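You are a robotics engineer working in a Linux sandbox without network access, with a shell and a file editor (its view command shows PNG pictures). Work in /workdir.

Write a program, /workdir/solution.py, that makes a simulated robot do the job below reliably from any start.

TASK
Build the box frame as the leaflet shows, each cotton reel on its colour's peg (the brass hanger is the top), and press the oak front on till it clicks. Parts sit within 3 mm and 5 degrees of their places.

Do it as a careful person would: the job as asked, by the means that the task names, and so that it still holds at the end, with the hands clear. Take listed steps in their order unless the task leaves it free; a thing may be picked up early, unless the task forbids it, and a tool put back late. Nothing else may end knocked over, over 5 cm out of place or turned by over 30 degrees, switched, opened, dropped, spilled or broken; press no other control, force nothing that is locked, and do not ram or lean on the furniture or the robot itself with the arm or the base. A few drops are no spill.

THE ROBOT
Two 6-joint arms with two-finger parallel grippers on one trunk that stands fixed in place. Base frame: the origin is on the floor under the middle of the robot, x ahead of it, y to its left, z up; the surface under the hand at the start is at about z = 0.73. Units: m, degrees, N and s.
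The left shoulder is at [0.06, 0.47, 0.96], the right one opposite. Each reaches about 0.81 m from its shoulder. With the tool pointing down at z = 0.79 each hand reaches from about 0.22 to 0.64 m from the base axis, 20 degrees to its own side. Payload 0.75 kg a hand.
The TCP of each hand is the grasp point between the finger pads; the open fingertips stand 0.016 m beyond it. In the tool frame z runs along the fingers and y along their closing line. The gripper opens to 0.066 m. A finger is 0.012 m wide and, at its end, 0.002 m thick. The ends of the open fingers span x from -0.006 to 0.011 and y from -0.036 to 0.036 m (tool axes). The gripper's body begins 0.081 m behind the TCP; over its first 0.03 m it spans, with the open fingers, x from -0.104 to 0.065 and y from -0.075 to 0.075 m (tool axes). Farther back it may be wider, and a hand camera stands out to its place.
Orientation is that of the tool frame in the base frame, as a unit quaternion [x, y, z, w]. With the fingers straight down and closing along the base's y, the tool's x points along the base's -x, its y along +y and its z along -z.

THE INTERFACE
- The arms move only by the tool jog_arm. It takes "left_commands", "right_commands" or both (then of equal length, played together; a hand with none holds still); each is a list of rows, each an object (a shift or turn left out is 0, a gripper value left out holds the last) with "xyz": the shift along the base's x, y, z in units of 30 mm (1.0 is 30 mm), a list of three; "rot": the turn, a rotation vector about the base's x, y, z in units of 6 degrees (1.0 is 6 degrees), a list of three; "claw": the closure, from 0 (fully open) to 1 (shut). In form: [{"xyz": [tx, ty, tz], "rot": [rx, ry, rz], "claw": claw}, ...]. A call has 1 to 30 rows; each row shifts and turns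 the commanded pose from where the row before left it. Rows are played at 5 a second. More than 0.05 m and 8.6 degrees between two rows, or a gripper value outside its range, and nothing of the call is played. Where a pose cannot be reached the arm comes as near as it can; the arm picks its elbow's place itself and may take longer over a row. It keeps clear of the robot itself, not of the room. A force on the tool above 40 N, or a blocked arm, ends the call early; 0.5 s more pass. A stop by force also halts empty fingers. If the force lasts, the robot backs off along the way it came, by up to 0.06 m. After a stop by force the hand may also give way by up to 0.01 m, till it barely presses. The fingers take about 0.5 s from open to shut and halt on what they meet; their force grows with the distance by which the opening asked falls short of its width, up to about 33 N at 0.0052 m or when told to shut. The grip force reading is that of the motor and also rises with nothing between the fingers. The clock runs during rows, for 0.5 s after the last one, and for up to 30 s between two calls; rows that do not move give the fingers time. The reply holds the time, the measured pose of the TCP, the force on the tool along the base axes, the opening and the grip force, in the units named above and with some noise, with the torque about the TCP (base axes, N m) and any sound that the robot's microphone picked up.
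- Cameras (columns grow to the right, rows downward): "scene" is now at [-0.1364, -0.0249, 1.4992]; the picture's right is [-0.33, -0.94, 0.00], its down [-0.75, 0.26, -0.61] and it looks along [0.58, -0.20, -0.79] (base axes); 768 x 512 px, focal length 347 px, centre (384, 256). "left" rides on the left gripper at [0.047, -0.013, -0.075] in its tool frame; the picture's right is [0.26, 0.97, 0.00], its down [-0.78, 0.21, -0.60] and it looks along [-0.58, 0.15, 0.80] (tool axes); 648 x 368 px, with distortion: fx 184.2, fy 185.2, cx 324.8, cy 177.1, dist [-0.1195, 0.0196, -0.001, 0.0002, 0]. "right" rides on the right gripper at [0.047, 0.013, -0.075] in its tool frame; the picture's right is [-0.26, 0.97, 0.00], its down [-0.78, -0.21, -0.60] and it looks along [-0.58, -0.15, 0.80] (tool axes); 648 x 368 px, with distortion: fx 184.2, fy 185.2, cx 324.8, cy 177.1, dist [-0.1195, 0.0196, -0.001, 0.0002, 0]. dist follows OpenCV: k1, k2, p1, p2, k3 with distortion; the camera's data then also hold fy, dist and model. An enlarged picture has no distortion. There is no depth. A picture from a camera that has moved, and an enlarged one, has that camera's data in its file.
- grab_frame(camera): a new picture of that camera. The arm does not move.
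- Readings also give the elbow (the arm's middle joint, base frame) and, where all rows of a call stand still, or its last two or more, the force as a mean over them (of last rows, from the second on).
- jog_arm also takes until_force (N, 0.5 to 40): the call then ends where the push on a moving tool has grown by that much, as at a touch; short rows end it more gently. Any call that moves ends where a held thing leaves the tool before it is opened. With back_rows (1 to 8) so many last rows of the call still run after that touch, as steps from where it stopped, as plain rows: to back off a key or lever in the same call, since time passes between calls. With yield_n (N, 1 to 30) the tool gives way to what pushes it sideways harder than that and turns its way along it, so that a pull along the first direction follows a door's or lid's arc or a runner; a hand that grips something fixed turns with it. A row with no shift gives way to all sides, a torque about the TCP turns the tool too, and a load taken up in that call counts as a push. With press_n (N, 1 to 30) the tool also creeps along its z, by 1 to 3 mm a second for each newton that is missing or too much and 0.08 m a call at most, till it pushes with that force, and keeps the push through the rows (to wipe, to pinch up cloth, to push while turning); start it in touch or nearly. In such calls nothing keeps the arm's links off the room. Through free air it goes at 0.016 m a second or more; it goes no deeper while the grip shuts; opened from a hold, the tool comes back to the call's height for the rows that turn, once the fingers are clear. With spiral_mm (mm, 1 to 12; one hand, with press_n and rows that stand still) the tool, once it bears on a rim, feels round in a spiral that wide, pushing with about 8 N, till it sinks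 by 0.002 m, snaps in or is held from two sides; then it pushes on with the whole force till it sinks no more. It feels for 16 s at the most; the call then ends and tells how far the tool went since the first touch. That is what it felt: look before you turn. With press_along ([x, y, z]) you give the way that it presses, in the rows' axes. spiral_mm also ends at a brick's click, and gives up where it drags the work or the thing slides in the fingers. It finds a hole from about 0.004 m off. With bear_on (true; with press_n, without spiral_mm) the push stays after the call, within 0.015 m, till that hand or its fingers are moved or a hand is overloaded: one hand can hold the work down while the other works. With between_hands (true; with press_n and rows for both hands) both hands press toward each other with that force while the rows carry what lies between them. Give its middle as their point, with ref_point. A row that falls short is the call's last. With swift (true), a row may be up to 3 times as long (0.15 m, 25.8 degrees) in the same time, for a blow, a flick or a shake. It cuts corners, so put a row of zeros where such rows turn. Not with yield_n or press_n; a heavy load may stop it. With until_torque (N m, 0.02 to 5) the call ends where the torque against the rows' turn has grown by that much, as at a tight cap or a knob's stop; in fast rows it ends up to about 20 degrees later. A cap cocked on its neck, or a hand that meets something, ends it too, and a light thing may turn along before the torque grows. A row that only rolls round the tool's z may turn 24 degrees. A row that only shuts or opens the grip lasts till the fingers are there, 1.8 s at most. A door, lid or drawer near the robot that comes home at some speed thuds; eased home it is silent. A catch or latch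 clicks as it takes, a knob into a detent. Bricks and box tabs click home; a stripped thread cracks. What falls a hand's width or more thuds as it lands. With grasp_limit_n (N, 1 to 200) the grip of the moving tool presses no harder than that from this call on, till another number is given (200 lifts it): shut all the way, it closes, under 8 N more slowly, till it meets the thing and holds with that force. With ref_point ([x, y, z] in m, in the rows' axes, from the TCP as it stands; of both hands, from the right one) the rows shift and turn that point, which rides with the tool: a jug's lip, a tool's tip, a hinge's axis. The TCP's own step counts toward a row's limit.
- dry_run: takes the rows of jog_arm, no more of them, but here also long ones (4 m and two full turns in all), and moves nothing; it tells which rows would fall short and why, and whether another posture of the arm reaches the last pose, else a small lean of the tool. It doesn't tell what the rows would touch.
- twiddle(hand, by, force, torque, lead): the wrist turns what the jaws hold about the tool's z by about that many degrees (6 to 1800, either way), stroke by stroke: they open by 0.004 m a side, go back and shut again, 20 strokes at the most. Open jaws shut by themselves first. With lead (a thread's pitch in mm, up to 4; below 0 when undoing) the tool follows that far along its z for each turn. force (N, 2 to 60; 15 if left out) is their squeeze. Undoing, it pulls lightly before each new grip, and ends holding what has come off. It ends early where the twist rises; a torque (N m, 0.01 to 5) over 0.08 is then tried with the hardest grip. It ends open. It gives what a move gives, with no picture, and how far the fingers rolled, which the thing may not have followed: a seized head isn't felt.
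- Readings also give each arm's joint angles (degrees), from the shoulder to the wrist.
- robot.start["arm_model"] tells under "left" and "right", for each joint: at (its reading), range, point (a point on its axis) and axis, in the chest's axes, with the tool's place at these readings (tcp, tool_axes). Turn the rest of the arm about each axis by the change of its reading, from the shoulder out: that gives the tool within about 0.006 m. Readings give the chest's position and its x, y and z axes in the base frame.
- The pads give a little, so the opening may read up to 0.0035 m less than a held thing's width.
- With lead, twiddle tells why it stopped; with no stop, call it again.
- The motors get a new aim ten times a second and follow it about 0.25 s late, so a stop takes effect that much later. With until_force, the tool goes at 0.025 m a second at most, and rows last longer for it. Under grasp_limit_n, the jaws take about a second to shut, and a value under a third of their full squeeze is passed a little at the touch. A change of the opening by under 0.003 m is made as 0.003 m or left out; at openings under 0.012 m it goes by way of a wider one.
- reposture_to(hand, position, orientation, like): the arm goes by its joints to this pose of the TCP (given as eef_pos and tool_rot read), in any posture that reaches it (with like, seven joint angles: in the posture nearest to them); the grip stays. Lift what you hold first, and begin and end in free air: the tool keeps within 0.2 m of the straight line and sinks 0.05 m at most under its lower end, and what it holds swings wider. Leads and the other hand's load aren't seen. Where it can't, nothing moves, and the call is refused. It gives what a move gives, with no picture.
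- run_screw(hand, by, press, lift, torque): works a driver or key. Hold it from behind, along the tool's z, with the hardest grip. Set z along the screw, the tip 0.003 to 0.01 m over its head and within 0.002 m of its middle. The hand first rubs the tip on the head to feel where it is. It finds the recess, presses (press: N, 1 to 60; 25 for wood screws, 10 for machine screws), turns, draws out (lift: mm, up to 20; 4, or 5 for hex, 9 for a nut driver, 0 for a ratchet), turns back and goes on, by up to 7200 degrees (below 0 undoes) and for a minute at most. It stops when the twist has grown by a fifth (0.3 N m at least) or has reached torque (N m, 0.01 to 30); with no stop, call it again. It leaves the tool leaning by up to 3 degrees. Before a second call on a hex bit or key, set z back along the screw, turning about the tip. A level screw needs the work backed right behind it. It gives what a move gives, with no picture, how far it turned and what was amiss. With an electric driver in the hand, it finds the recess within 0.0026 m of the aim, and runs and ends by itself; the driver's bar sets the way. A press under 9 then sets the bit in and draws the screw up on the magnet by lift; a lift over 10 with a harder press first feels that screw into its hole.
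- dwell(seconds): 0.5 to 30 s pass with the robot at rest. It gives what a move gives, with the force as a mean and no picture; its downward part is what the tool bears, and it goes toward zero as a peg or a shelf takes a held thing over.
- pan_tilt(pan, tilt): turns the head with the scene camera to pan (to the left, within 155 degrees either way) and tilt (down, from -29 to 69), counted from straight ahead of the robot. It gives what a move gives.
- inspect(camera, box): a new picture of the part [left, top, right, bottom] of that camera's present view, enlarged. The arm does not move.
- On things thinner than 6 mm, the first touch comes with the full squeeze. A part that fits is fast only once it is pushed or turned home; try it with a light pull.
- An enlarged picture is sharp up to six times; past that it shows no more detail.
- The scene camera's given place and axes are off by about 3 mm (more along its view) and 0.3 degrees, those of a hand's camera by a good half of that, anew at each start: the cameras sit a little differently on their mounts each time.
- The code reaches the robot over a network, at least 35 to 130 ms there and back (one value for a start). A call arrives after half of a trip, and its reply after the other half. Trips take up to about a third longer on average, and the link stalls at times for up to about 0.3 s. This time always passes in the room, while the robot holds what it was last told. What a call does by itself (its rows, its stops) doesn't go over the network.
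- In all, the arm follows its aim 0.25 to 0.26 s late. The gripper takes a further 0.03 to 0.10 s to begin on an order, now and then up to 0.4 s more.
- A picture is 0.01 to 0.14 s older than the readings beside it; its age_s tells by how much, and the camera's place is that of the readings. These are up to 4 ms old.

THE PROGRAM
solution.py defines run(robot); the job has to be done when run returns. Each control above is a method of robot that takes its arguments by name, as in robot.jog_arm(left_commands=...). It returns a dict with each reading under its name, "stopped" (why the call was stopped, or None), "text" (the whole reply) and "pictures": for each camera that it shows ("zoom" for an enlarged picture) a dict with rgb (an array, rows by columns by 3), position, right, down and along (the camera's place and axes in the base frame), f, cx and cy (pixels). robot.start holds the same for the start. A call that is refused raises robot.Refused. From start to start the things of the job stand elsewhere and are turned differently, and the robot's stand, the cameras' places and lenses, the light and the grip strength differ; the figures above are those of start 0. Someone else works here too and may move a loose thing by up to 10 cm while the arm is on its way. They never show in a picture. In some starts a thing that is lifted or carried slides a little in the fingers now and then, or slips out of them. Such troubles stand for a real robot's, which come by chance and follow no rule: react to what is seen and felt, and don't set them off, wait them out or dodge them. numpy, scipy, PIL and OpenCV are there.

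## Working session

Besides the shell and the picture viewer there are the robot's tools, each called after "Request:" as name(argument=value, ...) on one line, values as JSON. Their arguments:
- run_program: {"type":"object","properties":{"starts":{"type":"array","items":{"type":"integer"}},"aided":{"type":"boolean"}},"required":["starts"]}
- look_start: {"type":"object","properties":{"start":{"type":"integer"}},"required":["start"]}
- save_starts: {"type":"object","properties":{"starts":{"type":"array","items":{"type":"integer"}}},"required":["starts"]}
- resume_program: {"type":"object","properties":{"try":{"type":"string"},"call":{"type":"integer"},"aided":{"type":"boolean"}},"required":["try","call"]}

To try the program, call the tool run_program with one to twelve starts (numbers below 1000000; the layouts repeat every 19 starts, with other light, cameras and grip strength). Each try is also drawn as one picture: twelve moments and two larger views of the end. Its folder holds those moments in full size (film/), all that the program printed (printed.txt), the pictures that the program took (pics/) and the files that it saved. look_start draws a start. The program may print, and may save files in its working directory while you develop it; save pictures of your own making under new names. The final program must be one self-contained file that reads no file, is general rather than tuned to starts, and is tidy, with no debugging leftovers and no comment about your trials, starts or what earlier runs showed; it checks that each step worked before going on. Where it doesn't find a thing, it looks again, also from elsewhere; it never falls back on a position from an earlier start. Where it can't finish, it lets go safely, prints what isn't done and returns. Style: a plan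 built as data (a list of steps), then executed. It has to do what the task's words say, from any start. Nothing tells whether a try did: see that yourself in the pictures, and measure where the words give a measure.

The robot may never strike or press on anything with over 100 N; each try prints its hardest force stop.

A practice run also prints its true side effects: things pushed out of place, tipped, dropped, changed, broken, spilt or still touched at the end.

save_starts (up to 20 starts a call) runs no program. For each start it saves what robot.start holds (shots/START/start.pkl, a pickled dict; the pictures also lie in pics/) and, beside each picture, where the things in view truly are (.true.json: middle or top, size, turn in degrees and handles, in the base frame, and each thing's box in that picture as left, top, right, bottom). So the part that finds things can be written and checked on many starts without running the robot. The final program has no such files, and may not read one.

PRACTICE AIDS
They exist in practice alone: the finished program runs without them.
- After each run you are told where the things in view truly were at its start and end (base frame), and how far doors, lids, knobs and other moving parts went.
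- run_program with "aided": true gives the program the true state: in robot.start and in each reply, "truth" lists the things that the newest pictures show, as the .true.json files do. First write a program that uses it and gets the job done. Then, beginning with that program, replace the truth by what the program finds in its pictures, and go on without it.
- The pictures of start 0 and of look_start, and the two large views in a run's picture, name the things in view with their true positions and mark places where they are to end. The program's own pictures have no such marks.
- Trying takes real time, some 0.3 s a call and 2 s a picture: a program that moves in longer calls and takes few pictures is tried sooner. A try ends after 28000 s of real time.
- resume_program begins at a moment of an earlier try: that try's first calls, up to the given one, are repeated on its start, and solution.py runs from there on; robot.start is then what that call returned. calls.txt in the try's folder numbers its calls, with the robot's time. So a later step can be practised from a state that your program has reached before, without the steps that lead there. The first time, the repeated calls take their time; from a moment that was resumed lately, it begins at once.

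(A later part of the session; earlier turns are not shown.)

```bash
cd /workdir && cat dev/k_worker.py
```

```text
# ---------------------------------------------------------------- looking and handling

def pointing_down(point, heading=0.0, tilt=0.0):
    return pose(point, (0, 0, heading)) @ turn(x=tilt) @ turn(y=np.pi)


# An idle hand waits where its camera sees the work from the side.
REST = {"left": pointing_down((0.4, 0.3, 1.02), tilt=-38 * DEG), "right": pointing_down((0.4, -0.4, 1.02), tilt=38 * DEG)}


def misfit(thing, T):
    """How far the worst corner of a thing is from where a pose would have it; a reel's spin doesn't count."""
    corners = thing.kind.hull.corners * ([0, 0, 1] if len(thing.kind.twins) > 2 else 1)
    return norm(apply(thing.T, corners) - apply(T, corners)).max()


class Handler:
    """The skills that the steps of the job are made of."""

    def __init__(self, robot):
        self.bench = Bench(robot)
        self.planner = Planner(self.bench)

    def travel(self, arm, T, opening=None):
        end = arm.reach(T)
        start = arm.run_up(end)
        arm.follow([*self.planner.route(arm, start), *np.linspace(start, end, 3)], opening=opening)

    def is_resting(self, arm):
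        return arm.is_at(REST[arm.side], 0.03)

    def rest(self, *arms):
        for arm in arms:
            if not self.is_resting(arm):
                self.travel(arm, REST[arm.side])

    def view(self, camera, middle, width):
        for arm in self.bench.arms:
            arm.drift()
        close = norm(camera.T[:3, 3] - middle) < 0.33
        return View(camera.enlarge(HAND_VIEW) if close else camera.enlarge_at(middle, width), camera)

    def view_of(self, camera, *things):
        corners = np.vstack([apply(thing.T, thing.kind.hull.corners) for thing in things])
        middle = (corners.min(0) + corners.max(0)) / 2
        return self.view(camera, middle, 2 * norm(corners - middle).max() + 0.1)

    def look(self, camera, *things, fingers=False):
        """Take a picture and learn from it; tells for each thing whether it was seen about where it should be."""
        view = self.view_of(camera, *things)
        if fingers:
            self.bench.observe_fingers(camera.carrier, view)
        return [self.bench.observe(thing, view) for thing in things]

    def look_round(self, arm, *things):
        """The same with three pictures: from the head, the idle hand and the working one."""
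        bench = self.bench
        views = [self.view_of(camera, *things) for camera in (bench.head, bench.other(arm).camera, arm.camera)]
        return [bench.observe(thing, *views) for thing in things]

    def glance(self, point):
        """Make sure that none of the loose things around a point has been moved."""
        bench = self.bench
        view = self.view(bench.head, point, 0.65)
        for thing in bench.load(None):
            if thing.watched and clearance(point[None], [(thing.kind.hull, thing.T)], 0.2) < 0.16:
                if bench.observe(thing, view) is False:
                    raise Lost(thing)

    def outlooks(self):
        """Bring the hands to rest, then one of them over each part of the table in turn; yields its camera."""
        bench = self.bench
        self.rest(*bench.arms)
        yield bench.right.camera
        for arm, y in zip((bench.right, bench.right, bench.left), CHART_MIDDLES):
            self.rest(bench.other(arm))
            self.travel(arm, pointing_down((0.33, y, 1.06)) @ turn(y=10 * DEG))
            yield arm.camera

    def seek(self, things, hints=()):
        """Find things that stand on the table, or at one of the poses given as hints."""
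        for hand in self.outlooks():
            for camera in (self.bench.head, hand):
                charts = [self.bench.chart(camera, 0.47, y) for y in CHART_MIDDLES]
                for thing in things:
                    if not thing.known:
                        self.bench.find(thing, charts, hints)
                if all(thing.known for thing in things):
                    return
        raise Lost(next(thing for thing in things if not thing.known))

    def seek_fallen(self, thing):
        bench = self.bench
        for _ in self.outlooks():
            for y in sorted(CHART_MIDDLES, key=lambda y: abs(y - thing.T[1, 3])):
                cameras = (bench.head, bench.left.camera, bench.right.camera)
                bench.find_fallen(thing, [bench.chart(camera, 0.45, y, 0.75) for camera in cameras])
                if thing.known:
                    return
        raise Lost(thing)

    def approach(self, arm, thing, g):
        """Bring the open fingers round a thing: from above, or along the fingers if the other hand holds it."""
        bench = self.bench
        held = thing.carrier in bench.arms
        holder = [thing.carrier] if thing.carrier and not held else []

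        def goal(distance):
            tool = thing.T @ g.tool
            return tool @ shift(*distance * (-UP if held else unit(tool[2, :3] * [1, 0, 1])))

        self.travel(arm, goal(0.05), g.width + REACH_IN)
        if not held:
            self.glance(goal(0)[:3, 3])
        for within in (2 * MM, 1.2 * MM):
            seen = self.look(arm.camera, *holder, thing, fingers=True)
            if not seen[-1]:
                from_afar, = self.look(bench.head, thing)
                if not (held or from_afar or from_afar is None and seen[0]):
                    raise Lost(thing if seen[0] else [*holder, thing][0])
            arm.settle(goal(0.025), within)
        arm.slide(goal(0), 0.006)
        if not held and arm.T[2, 3] > goal(5 * MM)[2, 3]:
            raise Trouble(f"something is in the fingers' way at the {thing.name}")
        if not arm.is_at(goal(0), 1.5 * MM) or arm.T[2, 3] > goal(1.5 * MM)[2, 3]:
            arm.slide(goal(0), 0.003)

    def seize(self, arm, thing, g):
        self.approach(arm, thing, g)
        arm.grip(0)
        if not max(g.width - 4.5 * MM, EMPTY) < arm.width < g.width + 3 * MM:
            raise Trouble(f"the fingers missed the {thing.name}") if thing.carrier in self.bench.arms else Lost(thing)

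    def take(self, arm, thing, g):
        """Seize a thing. It then rides in this hand, centred and squared by the fingers."""
        self.seize(arm, thing, g)
        thing.pass_to(arm)
        local = thing.local
        if len(thing.kind.twins) > 2:
            across = unit(np.cross(local[:3, 2], np.cross([0, 1, 0], local[:3, 2])))
        else:
            across = local[:3, :3] @ g.tool[:3, 1]
        tip = shift(*FINGERTIP - 6 * MM * UP)
        local = tip @ pose(turn=np.cross(across, [0, 1, 0])) @ inv(tip) @ local
        thing.local = shift(y=-local[1, 3]) @ local
        axes = self.bench.grip_axes(thing)
        rows = np.zeros((6, len(self.bench.belief.spread)))
        rows[:, thing.slot] = axes @ np.diag([1, 0, 1, 0, 1, 0]) @ np.linalg.inv(axes)
        self.bench.belief.recast(thing.slot, rows, axes @ loose((0.7, 0.25, 0.7), (1.5, 1.0, 0.3)))

    def hand_over(self, thing, T, hold):
        giver = thing.carrier
        self.rest(hold.arm)
        self.travel(giver, T @ inv(thing.local))
        self.look_round(giver, thing)
        if misfit(thing, T) > 12 * MM:
            giver.slide(T @ inv(thing.local))
            self.look_round(giver, thing)
        self.take(hold.arm, thing, hold.grasp)
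        giver.grip(giver.width + 20 * MM)
        giver.slide(giver.T @ shift(z=-0.05))
        self.rest(giver)

    def fetch(self, thing, goals):
        """Get a thing into a hand that can bring it to one of the goals; returns which goal that is."""
        first, meeting, last = self.planner.transfer(thing, goals)
        if thing.carrier is not first.arm:
            self.rest(self.bench.other(first.arm))
            self.take(first.arm, thing, first.grasp)
            first.arm.slide(shift(z=0.055) @ first.arm.T, 0.007)
        if meeting is not None:
            self.hand_over(thing, meeting, last)
        return last.choice

    def lower(self, arm, goal):
        """Go straight down to a pose in short steps. Returns the height that is left when something stops it."""
        lag = 0
        while True:
            gap = arm.T[2, 3] - goal[2, 3]
            if gap < -0.5 * MM or lag > (2 * MM if gap < 0.8 * MM else 7 * MM):
                return gap
            step = min(9 * MM - lag, gap + 3 * MM)
            arm.slide(shift(z=-step) @ arm.T, 3 * MM)
            lag = max(0, lag + step - (gap - arm.T[2, 3] + goal[2, 3]) - 0.3 * MM)

    def let_go(self, arm, thing):
        """Open as wide as there is room for, and rise."""
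        scene = self.planner.obstacles(thing)

        def room(spare):
            return min(spare / 2, clearance(apply(arm.T, hand_body(round((arm.width + spare) / MM)).probes), scene) + MM)

        thing.pass_to(None)
        arm.grip(max(arm.width + max(np.arange(6, 21, 2) * MM, key=room), 12.5 * MM))
        arm.slide(shift(z=0.06) @ arm.T, 0.007)

    def set_down(self, thing):
        """Stand a thing on a free spot of the table."""
        spots = self.planner.spots(thing)
        spot = spots[self.fetch(thing, spots)]
        arm = thing.carrier
        self.travel(arm, shift(z=0.04) @ spot @ inv(thing.local))
        self.look_round(arm, thing)
        arm.slide(shift(z=0.015) @ spot @ inv(thing.local))
        self.lower(arm, shift(z=-3 * MM) @ spot @ inv(thing.local))
        self.let_go(arm, thing)
        thing.put(spot, flat(5, 2, spot))
        if not self.look_round(arm, thing)[0]:
            raise Lost(thing)

    def insert(self, thing, seat, entry):
        """Put a held thing into its seat on the back; entry is the height over the seat where it first fits in."""
        back, arm = self.bench.back, thing.carrier

        def goal(height):
            return back.T @ shift(z=height) @ seat @ inv(thing.local)

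        self.travel(arm, goal(max(entry + 0.02, 0.045)))
        if not self.look_round(arm, back, thing)[0]:
            raise Lost(back)
        for _ in range(4):
            arm.settle(goal(entry + 5 * MM), 2 * MM)
            self.look_round(arm, back, thing)
            arm.settle(goal(entry + 4 * MM))
            left = self.lower(arm, goal(0))
            back.blur(flat(1, 0.4, back.T))
            if left < 4 * MM:
                return self.let_go(arm, thing)
            arm.slide(shift(z=0.02) @ arm.T, 0.007)
            thing.blur(self.bench.doubt(thing) / 3)
        raise Awkward(f"the {thing.name} does not go in")

    def confirm(self, arm, thing, seat):
        """See that a thing sits in its seat; from then on it counts as a part of the back."""
        back = self.bench.back
        thing.put(seat, loose(0.6, 0.5), back)
        thing.pass_to(None)
        if not self.look_round(arm, back, thing)[1]:
            raise Lost(thing)
        sunk = min(0, (thing.T - back.T @ seat)[2, 3])
        if misfit(thing, shift(z=sunk) @ back.T @ seat) > 4 * MM:
            raise Trouble(f"the {thing.name} sits badly")
        thing.put(seat, loose(0.4, 0.3), back)

    def tow(self, thing, hold, path, *landmarks):
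        """Lead a seized thing, which still bears on what is under it, along a path and see where it has got to."""
        arm, tip = hold.arm, shift(*FINGERTIP)
        meant = hold.grasp.tool @ tip
        grip = nudged(meant, step_between(meant, inv(thing.T) @ arm.T @ tip) * [1, 1, 0, 0, 0, 1]) @ inv(tip)
        try:
            arm.follow([arm.reach(T @ grip) for T in path], 0.008)
        finally:
            lag, T = min((((arm.T - T @ grip)[:3, 3], T) for T in [thing.T, *path]), key=lambda item: norm(item[0]))
            thing.local = shift(*lag[:2]) @ T
            thing.blur(self.bench.doubt(thing) * 0.6)
        for camera in (self.bench.head, self.bench.other(arm).camera):
            self.look(camera, *landmarks, thing)

    def shove(self, thing, goals, grasps, within=10 * MM):
        """Slide a thing over the table to one of the goals."""
        for _ in range(4):
            if min(misfit(thing, goal) for goal in goals) < within:
                return
            hold, path = self.planner.haul(thing, goals, grasps)
            self.rest(self.bench.other(hold.arm))
            self.seize(hold.arm, thing, hold.grasp)
            for first in range(1, len(path), 4):
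                self.tow(thing, hold, path[first:first + 4])
            if misfit(thing, path[-1]) > 0.4 * within:
                self.tow(thing, hold, path[-1:])
            self.let_go(hold.arm, thing)
            if not self.look(self.bench.head, thing)[0]:
                raise Lost(thing)
        raise Trouble(f"the {thing.name} does not slide where it should")
```

```bash
cd /workdir && cat dev/l_builder.py dev/m_plan.py; cat dev/x_dev.py dev/x_main.py dev/x_drop.py dev/x_collect.py
```

```text
# ---------------------------------------------------------------- the steps of the job

BOARD_TOP, STRIP_TOP, DRAW_HEIGHT = 10 * MM, 53 * MM, 63 * MM
COVERING_PLACES = [(x, y) for y in (-0.165, -0.18, -0.145, -0.2, -0.12, -0.22) for x in (0.42, 0.4, 0.38)]
RIM_SPOTS = [(110, y) for y in (-95, -48, 0, 48)] + [(x, 95) for x in (110, 55, 0, -55)]
ATTEMPTS = 8


class Ramp:
    """The poses of the front while it is drawn onto the box from the right, its leading edge raised.

    Its rim gives the fingers too little hold to carry it level, so its trailing edge stays down.
    """

    def __init__(self, back):
        self.axes = max(headings(90), key=lambda A: (back.T @ A)[1, 0])
        self.length = 2 * np.abs(self.axes[:3, 0]) @ FRONT.body.high

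    def at(self, way, height):
        """In the back's frame, with this way still to go and the leading edge at this height."""
        rise = np.clip(BOARD_TOP - way * height / self.length, 0, min(BOARD_TOP, height))
        slope = np.arcsin((height - rise) / self.length)
        return self.axes @ pose((-self.length / 2 - way, 0, rise), (0, -slope, 0)) @ shift(self.length / 2) @ inv(self.axes)

    def progress(self, T):
        """The way and the height of a pose in the back's frame."""
        trailing, leading = apply(inv(self.axes) @ T @ self.axes, [[-self.length / 2, 0, 0], [self.length / 2, 0, 0]])
        return -self.length / 2 - trailing[0], leading[2]

    def rests(self):
        """How the front may come to lie if it is let go on its way."""
        return [self.at(way, height) for way in np.arange(0, self.length, 8 * MM) for height in (14 * MM, STRIP_TOP)
                if height == STRIP_TOP or not 10 * MM < way < self.length - 25 * MM]


class Builder(Handler):
    def __init__(self, robot, plan):
        super().__init__(robot)
        self.troubles = (Trouble, robot.Refused)
        self.parts = [self.bench.add(step.name, step.kind) for step in plan if step.kind]

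    def carry_out(self, step):
        """Do a step; after a mishap, put things right and take it up again."""
        trouble = None
        for _ in range(ATTEMPTS):
            try:
                if trouble:
                    self.recover(trouble)
                step.action(self, self.bench.named(step.name), step)
                break
            except self.troubles as error:
                trouble = error
        else:
            raise trouble
        for thing in [self.bench.back, self.bench.rack, *self.parts]:
            thing.watched = True

    def free_hands(self):
        """Note what has slipped out of the hands, and take them off the work."""
        bench = self.bench
        for arm in sorted(bench.arms, key=lambda arm: len(bench.load(arm))):
            for thing in bench.load(arm):
                arm.grip(0)
                if arm.width < EMPTY:
                    thing.pass_to(None)
                    thing.known = False
            if not self.is_resting(arm):
                if not bench.load(arm):
                    arm.grip(arm.width + 10 * MM)
                low = arm.T[2, 3] < TABLE + 0.14 or bench.load(arm)
                clear = shift(z=0.06) @ arm.T if low else arm.T @ shift(z=-0.05)
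                if arm.posture_for(clear, 0) is not None:
                    arm.slide(clear, 0.007)
                self.rest(arm)

    def recover(self, trouble):
        bench = self.bench
        self.free_hands()
        if isinstance(trouble, Lost):
            trouble.thing.known = trouble.thing.watched = False
        for thing in [bench.back, bench.rack, *self.parts]:
            if thing.known or not thing.placed:
                continue
            if thing.kind is FRONT:
                self.seek([thing], [thing.T] + [bench.back.T @ T for T in Ramp(bench.back).rests()])
            elif thing in self.parts:
                self.seek_fallen(thing)
            else:
                self.seek([thing], [thing.T])

    def give_up(self):
        """Put down whatever is held, and take the hands away."""
        for _ in range(3):
            with contextlib.suppress(*self.troubles):
                self.free_hands()
                for arm in self.bench.arms:
                    for thing in self.bench.load(arm):
                        self.set_down(thing)
                return self.rest(*self.bench.arms)

    def survey(self, *_):
        bench = self.bench
        self.rest(*bench.arms)
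        bench.aim_head()
        bench.find_wall(bench.chart(bench.head, 0.47, CHART_MIDDLES[0]))
        strips = [part for part in self.parts if any(part.kind is kind for kind in STRIPS)]
        for strip, y in zip(strips, RACK_SLOTS):
            strip.put(shift(0, y * MM, 6 * MM + strip.kind.body.high[2]), loose((2, 0.4, 0.2), (0.5, 0.1, 0.3)), bench.rack)
        self.seek([bench.back, bench.rack, *self.parts[::-1]])
        self.rest(*bench.arms)
        bench.find(bench.leaflet, [bench.chart(bench.head, 0.75, y, 1.3) for y in CHART_MIDDLES])

    def gauge(self, *_):
        """Learn each arm's errors by looking at a big thing from a few sides."""
        bench = self.bench
        for arm, thing in ((bench.left, bench.rack), (bench.right, bench.back)):
            self.rest(bench.other(arm))
            toward = (thing.T[:3, 3] - SHOULDER[arm.side]) * [1, 1, 0]
            point = thing.T[:3, 3] - unit(toward) * max(0.04, norm(toward) - 0.5) + 0.15 * UP
            for turned in (0, -60, 60):
                self.travel(arm, pointing_down(point, np.arctan2(toward[1], toward[0]) + turned * DEG))
                if self.look(bench.head, thing) == [False]:
                    raise Lost(thing)
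                self.look(arm.camera, thing, fingers=True)

    def fit(self, thing, step):
        seats = [step.seat @ twin for twin in thing.kind.twins]
        try:
            seat = seats[self.fetch(thing, [self.bench.back.T @ seat for seat in seats])]
            arm = thing.carrier
            self.insert(thing, seat, step.entry)
        except Awkward:
            self.set_down(thing)
            raise
        self.confirm(arm, thing, seat)

    def handles(self, *names):
        """Grasps of the back by parts that are seated on it."""
        return [g._replace(tool=part.local @ g.tool) for part in map(self.bench.named, names)
                for g in part.kind.grasps if g.cost < 1]

    def pull_in(self, back, _):
        """Slide the back by its middle reel to where both hands reach all over it."""
        x, y = back.T[:2, 3]
        if x > 0.44 or not -0.2 < y < 0:
            goals = [on_table(0.41, np.clip(y, -0.16, -0.04) + aside, yaw_of(back.T)) for aside in np.linspace(-0.06, 0.06, 7)]
            self.shove(back, goals, self.handles("blue reel"), 0.025)

    def line_up(self, front, _):
        """Slide the front and the box until they lie side by side where the right hand works best."""
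        back = self.bench.back
        ramp, scene = Ramp(back), self.planner.clutter(back, *self.parts)
        beside = ramp.at(ramp.length + 0.045, 0)
        both = np.vstack([BACK.hull.probes, apply(beside, FRONT.hull.probes)])
        place = max((on_table(x, y, yaw_of(back.T)) for x, y in COVERING_PLACES),
                    key=lambda T: clearance(apply(T, both), scene, 0.015))
        moves = [(front, [place @ beside @ twin for twin in FRONT.twins], FRONT.grasps),
                 (back, [place], self.handles("left short divider", "right short divider"))]
        for move in moves if back.T[1, 3] > place[1, 3] else moves[::-1]:
            self.shove(*move)

    def draw_on(self, front, _):
        """Draw the front over the box in short strokes, since it creeps out of the fingers, and lower it."""
        back, arm = self.bench.back, self.bench.right
        ramp, self.bench.clicked = Ramp(back), False
        self.rest(self.bench.left)
        if front.T[:3, 0] @ back.T[:3, 0] < 0:
            front.put(front.T @ turn(z=np.pi), self.bench.doubt(front))
        handles = [g for g in FRONT.grasps if g.tool[:3, 3] @ ramp.axes[:3, 0] > 0.07]

        def tow(*stops):
            self.tow(front, hold, between(*[back.T @ ramp.at(*stop) for stop in stops]), back)

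        for _ in range(8):
            for thing, seen in zip((back, front), self.look_round(arm, back, front)):
                if not seen:
                    raise Lost(thing)
            way, height = ramp.progress(inv(back.T) @ front.T)
            if misfit(front, back.T @ shift(z=BOARD_TOP + 2.5 * MM)) < 4.5 * MM:
                return
            stops = ((way, DRAW_HEIGHT), (0, DRAW_HEIGHT), (0, BOARD_TOP))
            hold = self.planner.escort(arm, front, [back.T @ ramp.at(*stop) for stop in stops], handles)
            if not hold.grasp:
                raise Trouble(f"the hand cannot draw the {front.name} all the way")
            self.seize(arm, front, hold.grasp)
            if way > ramp.length + 0.036:
                way = ramp.length + 0.033
                tow((way, 0))
            tow((way, max(height, 0)), (way, DRAW_HEIGHT))
            end = max(way - 0.09, 0.065) if way > 0.08 else -2 * MM
            if end < 0 and misfit(front, back.T @ ramp.at(way, DRAW_HEIGHT)) > 1.5 * MM:
                tow((way - 4 * MM, DRAW_HEIGHT))
            tow(((way + end) / 2, DRAW_HEIGHT))
            tow((end, DRAW_HEIGHT))
            for height in [STRIP_TOP] if end > 0 else [40 * MM, 25 * MM, BOARD_TOP]:
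                tow((max(end, -MM), height))
            self.let_go(arm, front)
        raise Trouble(f"the {front.name} does not drop over the rim of the back")

    def press(self, front, _):
        """Press on opposite spots of the oak rim with both hands, harder and harder, till it clicks."""
        bench = self.bench

        def hold(arm, x, y):
            tips = [grasp((x, y, 54), heading, lean, 0, (lean / 12) ** 2)
                    for heading in range(0, 360, 15) for lean in range(-40, 41, 8)]
            return [*self.planner.holds(arm, front, [front.T], 0, tips), Hold(np.inf, arm, tips[0], 0)][0]

        holds = min(([hold(arm, x, y), hold(bench.other(arm), -x, -y)] for x, y in RIM_SPOTS for arm in bench.arms),
                    key=lambda pair: sum(h.cost + h.grasp.cost for h in pair))
        goals = {}
        for _, arm, g, _ in sorted(holds, key=lambda h: h.arm is bench.left):
            self.travel(arm, shift(z=0.03) @ front.T @ g.tool, 0)
            for height in (12 * MM, 4 * MM):
                self.look(arm.camera, front)
                arm.settle(shift(z=height) @ front.T @ g.tool, 1.5 * MM)
            goals[arm] = front.T @ g.tool
        unloaded = {arm: (arm.aim, arm.push) for arm in bench.arms}
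        for _ in range(30):
            arm = min(bench.arms, key=lambda arm: arm.push - unloaded[arm][1])
            if bench.clicked or arm.push - unloaded[arm][1] > 20:
                break
            arm.slide(shift(z=arm.T[2, 3] - goals[arm][2, 3] - 3 * MM) @ goals[arm], 2 * MM)
        for arm in bench.arms:
            arm.send(np.linspace(arm.aim, unloaded[arm][0], 5))
        for arm in bench.arms:
            arm.slide(shift(z=0.05) @ arm.T)
        if not bench.clicked:
            self.draw_on(front, None)
            raise Trouble(f"the {front.name} does not click")

    def check(self, front, step):
        self.rest(*self.bench.arms)
        self.confirm(self.bench.right, front, step.seat)


# ---------------------------------------------------------------- the plan, as the leaflet has it

Step = namedtuple("Step", "action name kind seat entry", defaults=(None, None, None))


def seat_at(x, y, z, heading=0):
    """A place in the back's frame (mm, degrees)."""
    return pose(np.array([x, y, z]) * MM, (0, 0, heading * DEG))


PLAN = [
    Step(Builder.survey, "table"),
    Step(Builder.gauge, "arms"),
    *[Step(Builder.fit, f"{colour} reel", reel_kind(colour), seat_at(x, y, 34), 18 * MM)
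      for colour, (x, y) in zip(REEL_COLOURS, PEGS)],
    Step(Builder.pull_in, "back"),
    Step(Builder.fit, "top lining", LONG_LINING, seat_at(0, 84, 31), 10 * MM),
    Step(Builder.fit, "bottom lining", LONG_LINING, seat_at(0, -84, 31), 10 * MM),
    Step(Builder.fit, "left lining", SHORT_LINING, seat_at(-99, 0, 31, 90), 42 * MM),
    Step(Builder.fit, "right lining", SHORT_LINING, seat_at(99, 0, 31, 90), 42 * MM),
    Step(Builder.fit, "upper long divider", LONG_DIVIDER, seat_at(0, 27.5, 36), 32 * MM),
    Step(Builder.fit, "lower long divider", LONG_DIVIDER, seat_at(0, -27.5, 36), 32 * MM),
    Step(Builder.fit, "left short divider", SHORT_DIVIDER, seat_at(-32.5, 0, 36, 90), 32 * MM),
    Step(Builder.fit, "right short divider", SHORT_DIVIDER, seat_at(32.5, 0, 36, 90), 32 * MM),
    Step(Builder.line_up, "oak front", FRONT),
    Step(Builder.draw_on, "oak front"),
    Step(Builder.press, "oak front"),
    Step(Builder.check, "oak front", seat=seat_at(0, 0, 10)),
]


def run(robot):
    builder = Builder(robot, PLAN)
    for done, step in enumerate(PLAN):
        try:
            builder.carry_out(step)
        except builder.troubles as trouble:
            builder.give_up()
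            undone = [f"{step.action.__name__.replace('_', ' ')} the {step.name}" for step in PLAN[done:]]
            print(f"Stopped: {trouble}. Not done: {', '.join(undone)}.")
            return
    print("The box frame is built, and its front has clicked home.")


# ================= development only
import pickle,time,os,traceback
np.set_printoptions(precision=1,suppress=True,linewidth=220)
U=np.array([1e3]*3+[1/DEG]*3)
LOG=[]; DRAW=True
def log(*a): LOG.append(f'[{len(REC.calls)}] '+' '.join(str(x) for x in a))
class Rec:
    def __init__(s,robot): s.r=robot; s.start=robot.start; s.Refused=robot.Refused; s.calls=[]; s.truth=robot.start.get('truth')
    def __getattr__(s,name):
        def f(**kw):
            r=getattr(s.r,name)(**kw); s.calls.append((name,kw,{**r,'pictures':{k:{a:b for a,b in p.items() if a!='rgb'} for k,p in r['pictures'].items()}}))
            s.truth=r.get('truth') or s.truth
            for l in r['text'].split('\n'):
                if not l.startswith(('t:','left_','right_','chest','head','left j','right j','stops so')) and name=='jog_arm': log('  >',l[:200])
            return r
        return f
    def save(s):
        pickle.dump((s.start,s.calls),open('rec.pkl','wb')); open('log.txt','w').write('\n'.join(LOG)+'\n')
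def overlay(view,fit):
    if not hasattr(view,'im'): view.im=np.clip(view.rgb,0,255).astype('u1')[...,::-1].copy()
    if hasattr(fit,'good') and len(fit.good)==len(fit.edges.at):
        for p,g in zip(np.rint(fit.edges.at).astype(int),fit.good): view.im[p[1],p[0]]=(0,255,0) if g else (255,0,255)
    os.makedirs('ov',exist_ok=True); cv2.imwrite(f'ov/{view.n:04d}.jpg',view.im,[1,92,cv2.IMWRITE_JPEG_SAMPLING_FACTOR,cv2.IMWRITE_JPEG_SAMPLING_FACTOR_444])
_match=Bench.match
def match(self,view,frame,body,others,least):
    T=frame.T; fit=_match(self,view,frame,body,others,least)
    log('   fit',view.camera.name,getattr(frame,'name','fingers'),f'{fit.match:.2f} n{fit.count:.0f}',step_between(T,fit.T)*U,'*' if fit.passes(least) else '')
    if DRAW and frame not in view.__dict__.setdefault('drawn',[]): view.drawn.append(frame); overlay(view,fit)
    return fit
_observe=Bench.observe
def observe(self,thing,*views):
    L=thing.local; k=len(LOG); r=_observe(self,thing,*views); n=len(views); ls=LOG[k:]; del LOG[k:]
    short=lambda l:(lambda w:w[2][0]+[x for x in w if x[:2] in('0.','1.')][0][1:]+[x for x in w if x[0]=='n' and x[1:].isdigit()][0]+('' if w[-1]=='*' else '-'))(l.split())
    log('  obs',thing.name,r,'|'.join(' '.join(short(l) for l in ls[i:i+n]) for i in range(0,len(ls),n)),step_between(np.eye(4),inv(L)@thing.local)*U)
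    return r
Bench.observe=observe
Bench.match=match
def dev(main):
    def run(robot):
        global REC
        REC=Rec(robot); t0=time.time()
        try: main(REC)
        except Exception as e:
            import traceback; print('EXC',type(e).__name__,str(e)[:160],' '.join(f'{x.name}:{x.lineno}' for x in traceback.extract_tb(e.__traceback__)[1:]))
        finally: REC.save(); print('calls',len(REC.calls),'real',round(time.time()-t0),'cpu',round(time.process_time()))
    return run
def gs(h): 
    G=h.grasp.tool; return f"{h.arm.side} c{h.cost:.1f} tip{apply(G,FINGERTIP)*1e3} lean{np.arcsin(G[2,0])/DEG:.0f} cam{np.arctan2(G[1,0],G[0,0])/DEG:.0f}"
def wrap(cls,name,after=None,before=None):
    f=getattr(cls,name)
    def g(self,*a,**k):
        if before: before(self,*a,**k)
        r=f(self,*a,**k)
        if after: after(self,r,*a,**k)
        return r
    setattr(cls,name,g)
wrap(Planner,'transfer',lambda s,r,t,*a:log('PLAN',t.name,gs(r[0]),'|',None if r[1] is None else (r[1][:3,3]*1e3,round(yaw_of(r[1])/DEG)),'|',gs(r[2])))
wrap(View,'__init__',lambda s,*a:setattr(s,'n',getattr(REC.r,'k',0) if type(REC.r).__name__=='Loose' else len(REC.calls)))
wrap(Arm,'settle',lambda s,r,g,*a,**k:log('  settled',step_between(g,s.T)*U))
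wrap(Arm,'grip',lambda s,r,o,**k:log('  grip',s.side,round(o*1e3,1),s.width))
wrap(Planner,'haul',lambda s,r,t,*a:log('HAUL',t.name,gs(r[0]),len(r[1]),step_between(r[1][0],r[1][-1])*U))
wrap(Handler,'tow',lambda s,r,t,h,path,*a:log('  TOW err',step_between(path[-1],t.T)*U,'slip',step_between(h.grasp.tool,inv(t.T)@h.arm.T)*U,'rel',step_between(np.eye(4),inv(s.bench.back.T)@t.T)*U,'back',s.bench.back.T[:2,3]*1e3))
wrap(Bench,'find',lambda s,r,t,*a:log('FIND',t.name,t.known,step_between(np.eye(4),t.T)*U))
def lie(T): return np.r_[T[:3,3]*1e3,Rotation.from_matrix(T[:3,:3]).as_euler('xyz',degrees=True)]
_ff=Bench.find_fallen
def ff(s,t,charts):
    k=len(LOG); _ff(s,t,charts); del LOG[k:]; log('FALLEN',t.name,t.known,lie(t.T),[(x['centre'],x['yaw'],x['tilt']) for x in REC.truth or [] if norm(np.array(x['centre'])-t.T[:3,3])<.012])
Bench.find_fallen=ff
_misfit=misfit
def misfit(t,T):
    r=_misfit(t,T); who=traceback.extract_stack(limit=2)[0].name
    if who in('confirm','draw_on','hand_over'): log('  MISFIT',who,t.name,round(r*1e3,1),step_between(np.eye(4),inv(T)@t.T)*U)
    return r
wrap(Handler,'lower',lambda s,r,arm,g,*a:log('  LOWER',round(r*1e3,1),step_between(g,arm.T)*U,s.bench.reply[arm.side+'_force']))
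def _names(G):
    d={'C:'+k:v for k,v in G.items() if isinstance(v,type) and v.__module__==G['Arm'].__module__}
    d.update({'K:'+k:v for k,v in G.items() if isinstance(v,(G['Kind'],G['Body']))}); d.update({'P:'+s.name:s.kind for s in G['PLAN'] if 'reel' in s.name}); return d
def dump_state(w,path,G=None):
    G=G or globals(); ids={id(v):k for k,v in _names(G).items()}; ids[id(w.bench.robot)]='robot'; ids[id(w.troubles)]='none'
    class P(pickle.Pickler):
        def persistent_id(s,o): return 'none' if isinstance(o,np.ndarray) and o.ndim==3 and o.shape[0]>300 else ids.get(id(o))
    os.makedirs(os.path.dirname(path),exist_ok=True); P(open(path,'wb')).dump(w)
def load_state(robot,path):
    d=_names(globals()); d['robot']=robot; d['none']=None
    class Q(pickle.Unpickler):
        def persistent_load(s,k): return d[k]
    return Q(open(path,'rb')).load()
RESUME=None
_run=run
def before_step(s,step):
    s.index=[i for i,x in enumerate(FULL) if x is step][0]; log('STEP',s.index,step.action.__name__,step.name); dump_state(s,f'state/{len(REC.calls)}.pkl')
def before_recover(s,t):
    tb=traceback.extract_tb(t.__traceback__); m=f'TROUBLE step {s.index} {type(t).__name__} {str(t)[:90]} '+' '.join(x.name for x in tb[1:]); log(m); print(len(REC.calls),m)
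    s.pending=(t.thing if isinstance(t,Lost) else None,); dump_state(s,f'state/{len(REC.calls)}t.pkl'); s.pending=None
FULL=list(PLAN); wrap(Builder,'carry_out',before=before_step); wrap(Builder,'recover',before=before_recover)
def main(robot):
    if RESUME:
        w=load_state(robot,RESUME); w.troubles=(Trouble,robot.Refused); del PLAN[:w.index]
        if getattr(w,'pending',None):
            t=w.pending[0]; first=[Lost(t) if t else Trouble('resumed')]; act=PLAN[0].action
            def again(*a):
                if first: raise first.pop()
                act(*a)
            PLAN[0]=FULL[w.index]=PLAN[0]._replace(action=again)
        Builder.__new__=lambda *a:w; Builder.__init__=lambda *a:None
    _run(robot)
run=dev(main)
# practice only: let parts fall on purpose
DROP={'rows':None}
_send=Arm.send
def let_fall(arm):
    DROP['rows']=None; t=W.bench.load(arm)[0]; log('DROP',t.name,lie(t.T)); print(len(REC.calls),'DROP',t.name)
    _send(arm,[arm.aim]*6,arm.width+.008); raise Trouble('the held thing left the tool')
def send(s,aims,opening=None,**k):
    if DROP['rows'] is not None and opening is None and W.bench.load(s):
        if len(aims)>=DROP['rows']: _send(s,aims[:max(1,DROP['rows'])]); let_fall(s)
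        DROP['rows']-=len(aims)
    _send(s,aims,opening,**k)
Arm.send=send
wrap(Handler,'lower',before=lambda s,arm,g:DROP['rows'] is not None and let_fall(arm))
def seed(robot): return np.random.default_rng(int(robot.start['pictures']['scene']['rgb'].sum())+SALT)
SALT=0
def main(robot):
    global W,ATTEMPTS
    ATTEMPTS=2; W=w=Builder(robot,PLAN); b=w.bench; rng=seed(robot)
    drops=[int(rng.integers(2,9)),int(rng.integers(9,11)),int(rng.integers(12,19))]; drops.append(min(19,max(drops[-1]+2,int(rng.integers(16,20)))))
    for i,step in enumerate(FULL[:drops[-1]+1]):
        if i not in drops:
            if i<drops[2] or i==drops[2]+1 and rng.random()<.3:
                try: w.carry_out(step)
                except Trouble as e:
                    print('skip',i,e); w.free_hands()
                    if any(b.load(a) for a in b.arms): w.give_up()
            continue
        w.index=i; t=b.named(step.name); DROP['rows']=int(rng.integers(4,50 if i<11 else 70)); log('STEP',i,'fit',step.name)
        try: w.fit(t,step)
        except Trouble as e:
            if DROP['rows'] is not None: DROP['rows']=None; print('nodrop',e); w.recover(e); continue
        w.free_hands(); y=min(CHART_MIDDLES,key=lambda y:abs(y-t.T[1,3])); arm=b.left if y>0 else b.right
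        for k in range(2):
            if k: w.travel(arm,pointing_down((0.33,y,1.06))@turn(y=10*DEG))
            for a in b.arms: a.drift()
            dump_state(w,f'state/{len(REC.calls)}d.pkl'); log('SAMPLE',k,t.name)
            for yy in [y] if k else CHART_MIDDLES:
                for c in (b.head,b.left.camera,b.right.camera): b.chart(c,.45,yy,.75)
        w.rest(*b.arms); t.placed=False
        tr=[x for c in REC.calls[-16:] for x in c[2].get('truth') or [] if x['name'].replace('cotton ','')==t.name]
        if tr: t.put(shift(*tr[-1]['centre']),loose(1,1)); w.parts.remove(t); t.watched=False
run=dev(main)
```

```bash
cd /workdir && cat dev/tools.py dev/ed.py; cat /tmp/f5.py; cat /tmp/pp.py; cat /tmp/rr.py; cat /tmp/lg.sh; cat dev/sim.py /tmp/t.py
```

```text
import sys,pickle,json,glob,os,time
from PIL import Image
for f in sorted(glob.glob('/workdir/dev/[a-w]_*.py')): exec(compile(open(f).read(),f,'exec'))
exec(open('/workdir/dev/par.py').read())
np.set_printoptions(precision=2,suppress=True,linewidth=200)
def load(f):
    f=f[:-4] if f.endswith('.png') else f
    p=json.load(open(f+'.json')); p['rgb']=np.array(Image.open(f+'.png').convert('RGB')); return p
def draw(view,items,sc=2,crop=None):
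    im=cv2.resize(np.clip(view.rgb,0,255).astype('u1'),None,fx=sc,fy=sc,interpolation=cv2.INTER_CUBIC)
    for it in items:
        if isinstance(it,Fit):
            if not hasattr(it,'edges'): continue
            pts,good=it.edges.at,it.good
        elif isinstance(it,Edges): pts,good=it.at,np.full(len(it.at),2)
        else: pts,good=np.atleast_2d(it),np.full(len(np.atleast_2d(it)),2)
        for p,g in zip(pts,good):
            u,v=np.rint((p+0.5)*sc-0.5).astype(int)
            if 0<=u<im.shape[1]-1 and 0<=v<im.shape[0]-1: im[v:v+(2 if sc>1 else 1),u:u+(2 if sc>1 else 1)]=[(255,0,0),(0,255,0),(0,255,255)][int(g)]
    if crop: im=im[int(crop[1]*sc):int(crop[3]*sc),int(crop[0]*sc):int(crop[2]*sc)]
    return im
def sheet(ims,cols,out='/tmp/a.png'):
    h=max(i.shape[0] for i in ims); w=max(i.shape[1] for i in ims); rows=(len(ims)+cols-1)//cols
    M=np.zeros((rows*h,cols*w,3),'u1')
    for k,i in enumerate(ims): M[k//cols*h:k//cols*h+i.shape[0],k%cols*w:k%cols*w+i.shape[1]]=i
    Image.fromarray(M).save(out)
def label(im,t):
    im=np.ascontiguousarray(im); cv2.putText(im,str(t),(3,14),0,0.5,(255,0,255),1); return im
U=np.array([1e3]*3+[1/DEG]*3)
def rd(r,h): return pose(r[h+'_eef_pos'],Rotation.from_quat(r[h+'_tool_rot']).as_rotvec())
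def untint(t): return np.clip(np.exp(t@np.linalg.inv(WEIGH_COLOUR*[2.2,3.4,3.4]))-25,0,255).astype('u1')
def render(view,scene,step=1):
    u,v=np.meshgrid(np.arange(0,view.size[0],step),np.arange(0,view.size[1],step))
    return np.clip(np.exp(cast(view.eye,view.rays(np.stack([u,v],-1).reshape(-1,2)),scene)[1]),0,255).astype('u1').reshape(*u.shape,3)
class End(BaseException): pass
class Replay:
    Refused=type('Refused',(Exception,),{})
    def __init__(s,d,stop=None):
        s.d=glob.glob(f'/workdir/runs/{d}*')[0] if not os.path.isdir(f'/workdir/runs/{d}') else f'/workdir/runs/{d}'; s.start,s.calls=pickle.load(open(s.d+'/rec.pkl','rb')); s.k=0; s.stop=stop or len(s.calls)
        fs=sorted((f for f in glob.glob(s.d+'/pics/*.png') if '/000_' not in f[-16:]),key=lambda f:int(os.path.basename(f).split('_')[0])); s.files=dict(zip([k+1 for k,c in enumerate(s.calls) if c[2]["pictures"]][::-1],fs[::-1]))
    def reply(s,n):
        r=dict(s.calls[n-1][2]); r['pictures']={k:dict(p,rgb=np.array(Image.open(s.files[n]).convert('RGB'))) for k,p in r['pictures'].items()}; return r
    def __getattr__(s,name):
        def f(**kw):
            if s.k>=s.stop or s.calls[s.k][0]!=name: raise End(f'call {s.k+1} {name}')
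            s.k+=1; return s.reply(s.k)
        return f
def replay(d,stop=None,src=None):
    """Run a solution on recorded replies; returns its globals and the locals of the frames where it ended."""
    R=Replay(d,stop); G={'__name__':'sol'}; f=src or R.d+'/solution.py'; exec(compile(open(f).read(),f,'exec'),G); os.makedirs('/tmp/rp',exist_ok=True); os.chdir('/tmp/rp'); L={}
    try: G['run'](R)
    except End as e:
        print('END',e); tb=e.__traceback__
        while tb: L[tb.tb_frame.f_code.co_name]=dict(tb.tb_frame.f_locals); tb=tb.tb_next
    os.chdir('/workdir'); return G,L
if os.path.exists('/tmp/a.png'): os.remove('/tmp/a.png')
def track(run,side):
    """per jog call of one arm: n, t, rows, aim, q, torque, width"""
    R=Replay(run); q=read_joints(side,R.start); A=forward(side,q-np.array([0,.5,.5,0,0,0])*(q[1]+q[2]+q[4]-np.pi)); out=[]
    for n,(name,kw,r) in enumerate(R.calls,1):
        if side+'_eef_pos' not in r: continue
        rows=kw.get(side+'_commands',[])
        for row in rows: A=nudged(A,np.r_[np.array(row.get('xyz',[0,0,0]))*.03,np.array(row.get('rot',[0,0,0]))*6*DEG])
        q=read_joints(side,r)
        if r['stopped']: A=forward(side,q)
        if rows or name=='dwell': out.append((n,r['t'],len(rows),inverse(side,A,q),q,jacobian(side,q).T@np.r_[r[side+'_force'],np.cross(-HAND*forward(side,q)[:3,2],r[side+'_force'])],r[side+'_gripper_width'],A,r))
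    return out
def surveys(): return sorted(glob.glob('/workdir/runs/020_*'))+['/workdir/runs/019_start5']
def survey_charts(d):
    R=Replay(os.path.basename(d)); n=[k+1 for k,c in enumerate(R.calls) if c[0]=='inspect'][:3]
    return [Chart(R.reply(k)['pictures']['zoom'],None,[.47,-.48+j*CHART_WIDTH,TABLE]) for j,k in enumerate(n)], int(d.split('start')[1])%19
def pics_of(run):
    R=Replay(run); return R
def state(run,n):
    global REC
    R=Replay(run); REC=Rec(R); return load_state(REC,f'/workdir/runs/{run}/state/{n}.pkl'),R
def residuals(fit,body,least=6):
    e=fit.edges; off,st=Edges(e.view,body,fit.T,fit.others,6).nearest(5) if 0 else e.nearest(3.5); key=body.ends[e.ids]; out=[]
    for k in np.unique(key,axis=0):
        m=(key==k).all(1)
        if m.sum()<least: continue
        ok=m&(st>0); a,b=body.corners[k]*1e3; sl=e.slopes[m,:3].mean(0)@fit.T[:3,:3]*1e-3
        out.append(f"{a} {b} n{m.sum()} found{ok.sum()/m.sum():.1f} off {np.median(off[ok]) if ok.any() else 0:.2f}px  px/mm {sl}")
    return out
def is_grip(c): 
    rows=[v for k,v in c[1].items() if k.endswith('_commands')]
    return c[0]=='jog_arm' and 'claw' in rows[0][0] and len(rows[0])==3 and all(np.abs(r['xyz']).max()<1e-9 for r in rows[0])
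class Loose(Replay):
    def __getattr__(s,name):
        def f(**kw):
            sync=lambda c:c[0]!='jog_arm' or is_grip(c)
            k=s.k
            while k<s.stop and not sync(s.calls[k]): k+=1
            if not sync((name,kw)):
                s.k=k; r=s.calls[max(j for j in range(k) if 'left_eef_pos' in s.calls[j][2])][2]; return dict(r,pictures={})
            if k>=s.stop or s.calls[k][0]!=name or s.calls[k][1].get('camera')!=kw.get('camera'): raise End(f'call {k+1} {name} {kw.get("camera")}')
            s.k=k+1; return s.reply(s.k)
        return f
def rerun(d,first=0,stop=None,src='/workdir/solution.py'):
    R=Loose(d,stop); G={'__name__':'sol'}; exec(compile(open(src).read(),src,'exec'),G); out='/tmp/rp/'+d; os.makedirs(out,exist_ok=True); os.chdir(out)
    G['log']=lambda *a:G['LOG'].append(f'[{R.k}] '+' '.join(str(x) for x in a)); G['dump_state']=lambda *a:0; G['DRAW']=False
    return R,G
def sub(f,a,b,n=1):
    f='/workdir/dev/'+f; s=open(f).read(); assert a in s,(f,a); open(f,'w').write(s.replace(a,b,n))
def cut(f,a,z,b):
    """replace from a up to (not including) z; z None = end"""
    f='/workdir/dev/'+f; s=open(f).read(); i=s.index(a); j=len(s) if z is None else s.index(z,i+1); open(f,'w').write(s[:i]+b+s[j:])
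exec(open('/workdir/dev/tools.py').read()); exec(open('/workdir/dev/x_dev.py').read()); DRAW=False
import re
d=sys.argv[1]; n=int(re.search(r'\[(\d+)\] STEP %s '%sys.argv[2],open(f'/workdir/runs/{d}/log.txt').read())[1]); ims=[]
for name in sys.argv[3:]:
    w,R=state(d,n); b=w.bench; t=b.named(name); T0=t.T; t.pass_to(None); t.known=False
    cams={'scene':b.head,'left':b.left.camera,'right':b.right.camera}
    charts=[Chart(R.reply(k)['pictures']['zoom'],cams[R.calls[k-1][1]['camera']],b.back.T[:3,3]) for k in (n-2,n-1,n)]
    ims+=[cv2.resize(untint(c.tints),(240,180)) for c in charts]
    ims+=[cv2.resize(np.dstack([np.clip(128+40*c.evidence(t.kind.mark,b.scenery(t))[0],0,255).astype('u1')]*3),(240,180)) for c in charts]
    P=tumbled(t.kind,charts,b.scenery(t)); print(name,lie(T0),[lie(T) for T in P[:3]])
sheet(ims,6)
exec(open('/workdir/dev/tools.py').read())
ims=[]; H=int(os.environ.get('H',380))
for a in sys.argv[1:]:
    if 'start' in a: R=Replay(a); continue
    im=np.array(Image.open(R.files[int(a)]).convert('RGB')); ims.append(label(cv2.resize(im,(im.shape[1]*H//im.shape[0],H),interpolation=cv2.INTER_AREA),a))
C=int(os.environ.get('C',3)); sheet([np.hstack(ims[i:i+C]) for i in range(0,len(ims),C)],1)
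exec(open('/workdir/dev/tools.py').read())
import re
d=sys.argv[1]; R,G=rerun(d)
if len(sys.argv)>2:
    n=int(re.search(r'\[(\d+)\] STEP %s '%sys.argv[2],open(R.d+'/log.txt').read())[1]); R.k=n; G['RESUME']=f'{R.d}/state/{n}.pkl'
try: G['run'](R)
except End as e: print('END',e)
#!/bin/bash
f=/workdir/runs/$1/log.txt; [ -f $1/log.txt ] && f=$1/log.txt
awk -F'[][]' -v a=$2 -v b=$3 '$2>=a && $2<=b' $f | sed 's/  */ /g; s/\[ /[/g; s/\([ [-]\)0\./\1./g; s/-\. /. /g' | grep -v "${4:-fingers}" | cut -c1-190
# kinematic dry run of the logic, no pictures
exec(open('/workdir/dev/tools.py').read()); exec(open('/workdir/dev/x_dev.py').read())
class Kin:
    Refused=Exception
    def __init__(s,i):
        s.start=pickle.load(open(f'/workdir/shots/{i}/start.pkl','rb')); s.T={h:forward(h,read_joints(h,s.start)) for h in SHOULDER}; s.w={h:0.066 for h in SHOULDER}; s.held=0; s.t=0
    def rep(s):
        r=dict(stopped=None,text='',pictures={},t=s.t)
        for h,T in s.T.items():
            q=inverse(h,T); assert q is not None,'reach'
            r.update({h+'_eef_pos':T[:3,3],h+'_tool_rot':Rotation.from_matrix(T[:3,:3]).as_quat(),h+'_joint angles':np.insert(q/DEG*JOINT_SIGN[h],2,0),h+'_gripper_width':s.w[h],h+'_force':[0,0,0]})
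        return r
    def jog_arm(s,**kw):
        for h in SHOULDER:
            rows=kw.get(h+'_commands',[]); assert len(rows)<=30; s.t+=len(rows)*.2+.35
            for row in rows:
                d=np.r_[np.array(row['xyz'])*.03,np.array(row['rot'])*6*DEG]; assert norm(d[:3])<.05 and norm(d[3:])<8.6*DEG,d*U
                s.T[h]=nudged(s.T[h],d)
                if 'claw' in row: s.w[h]=0.066*(1-row['claw']) or s.held
        return s.rep()
def layout(i):
    f=f'/workdir/dev/layouts/{i}.pkl'
    if not os.path.exists(f):
        os.makedirs(os.path.dirname(f),exist_ok=True); R=Kin(i); b=Bench(R); p=R.start['pictures']['scene']; tr=truth(i)
        out={'back':truth_box(tr[0]),'rack':truth_rack(tr)}; out.update({t['name'].replace('cotton ',''):shift(*t['centre']) for t in tr[9:]})
        ch=[Chart(p,None,[0.47,y,TABLE]) for y in (-.48,-.12)]; b.find_wall(ch[0]); out['wall']=b.wall.T; taken=[(BACK.hull,out['back']),(RACK.hull,out['rack'])]
        for n,K,cs in (('oak front',FRONT,ch),('leaflet',LEAFLET,[Chart(p,None,[0.85,y,TABLE]) for y in (-.3,.06)]),('black reel',reel_kind('black'),ch),('white reel',reel_kind('white'),ch)):
            c=[x for c in cs for x in c.candidates(K.pattern or K.body,K.rests,taken,2) if 'reel' not in n or x[1][0,3]<.5 and x[1][1,3]<-.25]; out[n]=max(c,key=lambda x:x[0])[1]
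        pickle.dump(out,open(f,'wb'))
    return pickle.load(open(f,'rb'))
def world(i,L=None):
    global REC
    R=Kin(i); REC=Rec(R); w=Builder(REC,PLAN); b=w.bench; L=L or layout(i); LOG.clear(); parts=w.parts; w.troubles=()
    if i in (1,10,16): L['leaflet']=shift({1:.75,10:.7,16:.66}[i],-.1,TABLE)
    if i==7: L['wall']=shift(0,-.7,TABLE)
    for t,y in zip(parts[9:17],RACK_SLOTS): t.put(shift(0,y*MM,6*MM+t.kind.body.high[2]),loose(1,1),b.rack)
    for t in b.things:
        if t.name in L: t.put(L[t.name],loose(1,1))
    w.look=w.look_round=lambda cam,*ts,**k:[True]*len(ts); w.glance=lambda *a:0; co=w.seize
    def seize(arm,t,g): R.held=g.width; co(arm,t,g)
    w.seize=seize
    return w,b,parts
exec(open('/workdir/dev/sim.py').read())
lead=lambda q,l:0*q
QUICK=os.environ.get('Q')
for i in map(int,sys.argv[1:]):
    w,b,parts=world(i); t0=time.time(); w.rest(*b.arms); slow=[]
    try:
        for s in PLAN[1:]:
            t1=time.time()
            if QUICK and s.action is Builder.fit: b.named(s.name).put(s.seat,loose(1,1),b.back); continue
            if s.action is Builder.press: b.clicked=True
            w.carry_out(s)
            if time.time()-t1>5: slow.append((s.action.__name__,s.name,round(time.time()-t1)))
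    except Trouble as e: print('TROUBLE',s.action.__name__,s.name,e)
    print(i,len(REC.calls),round(REC.r.t),round(time.time()-t0),slow); 
    if len(sys.argv)<3 or QUICK: print('\n'.join(l for l in LOG if 'PLAN' in l or 'HAUL' in l))
```

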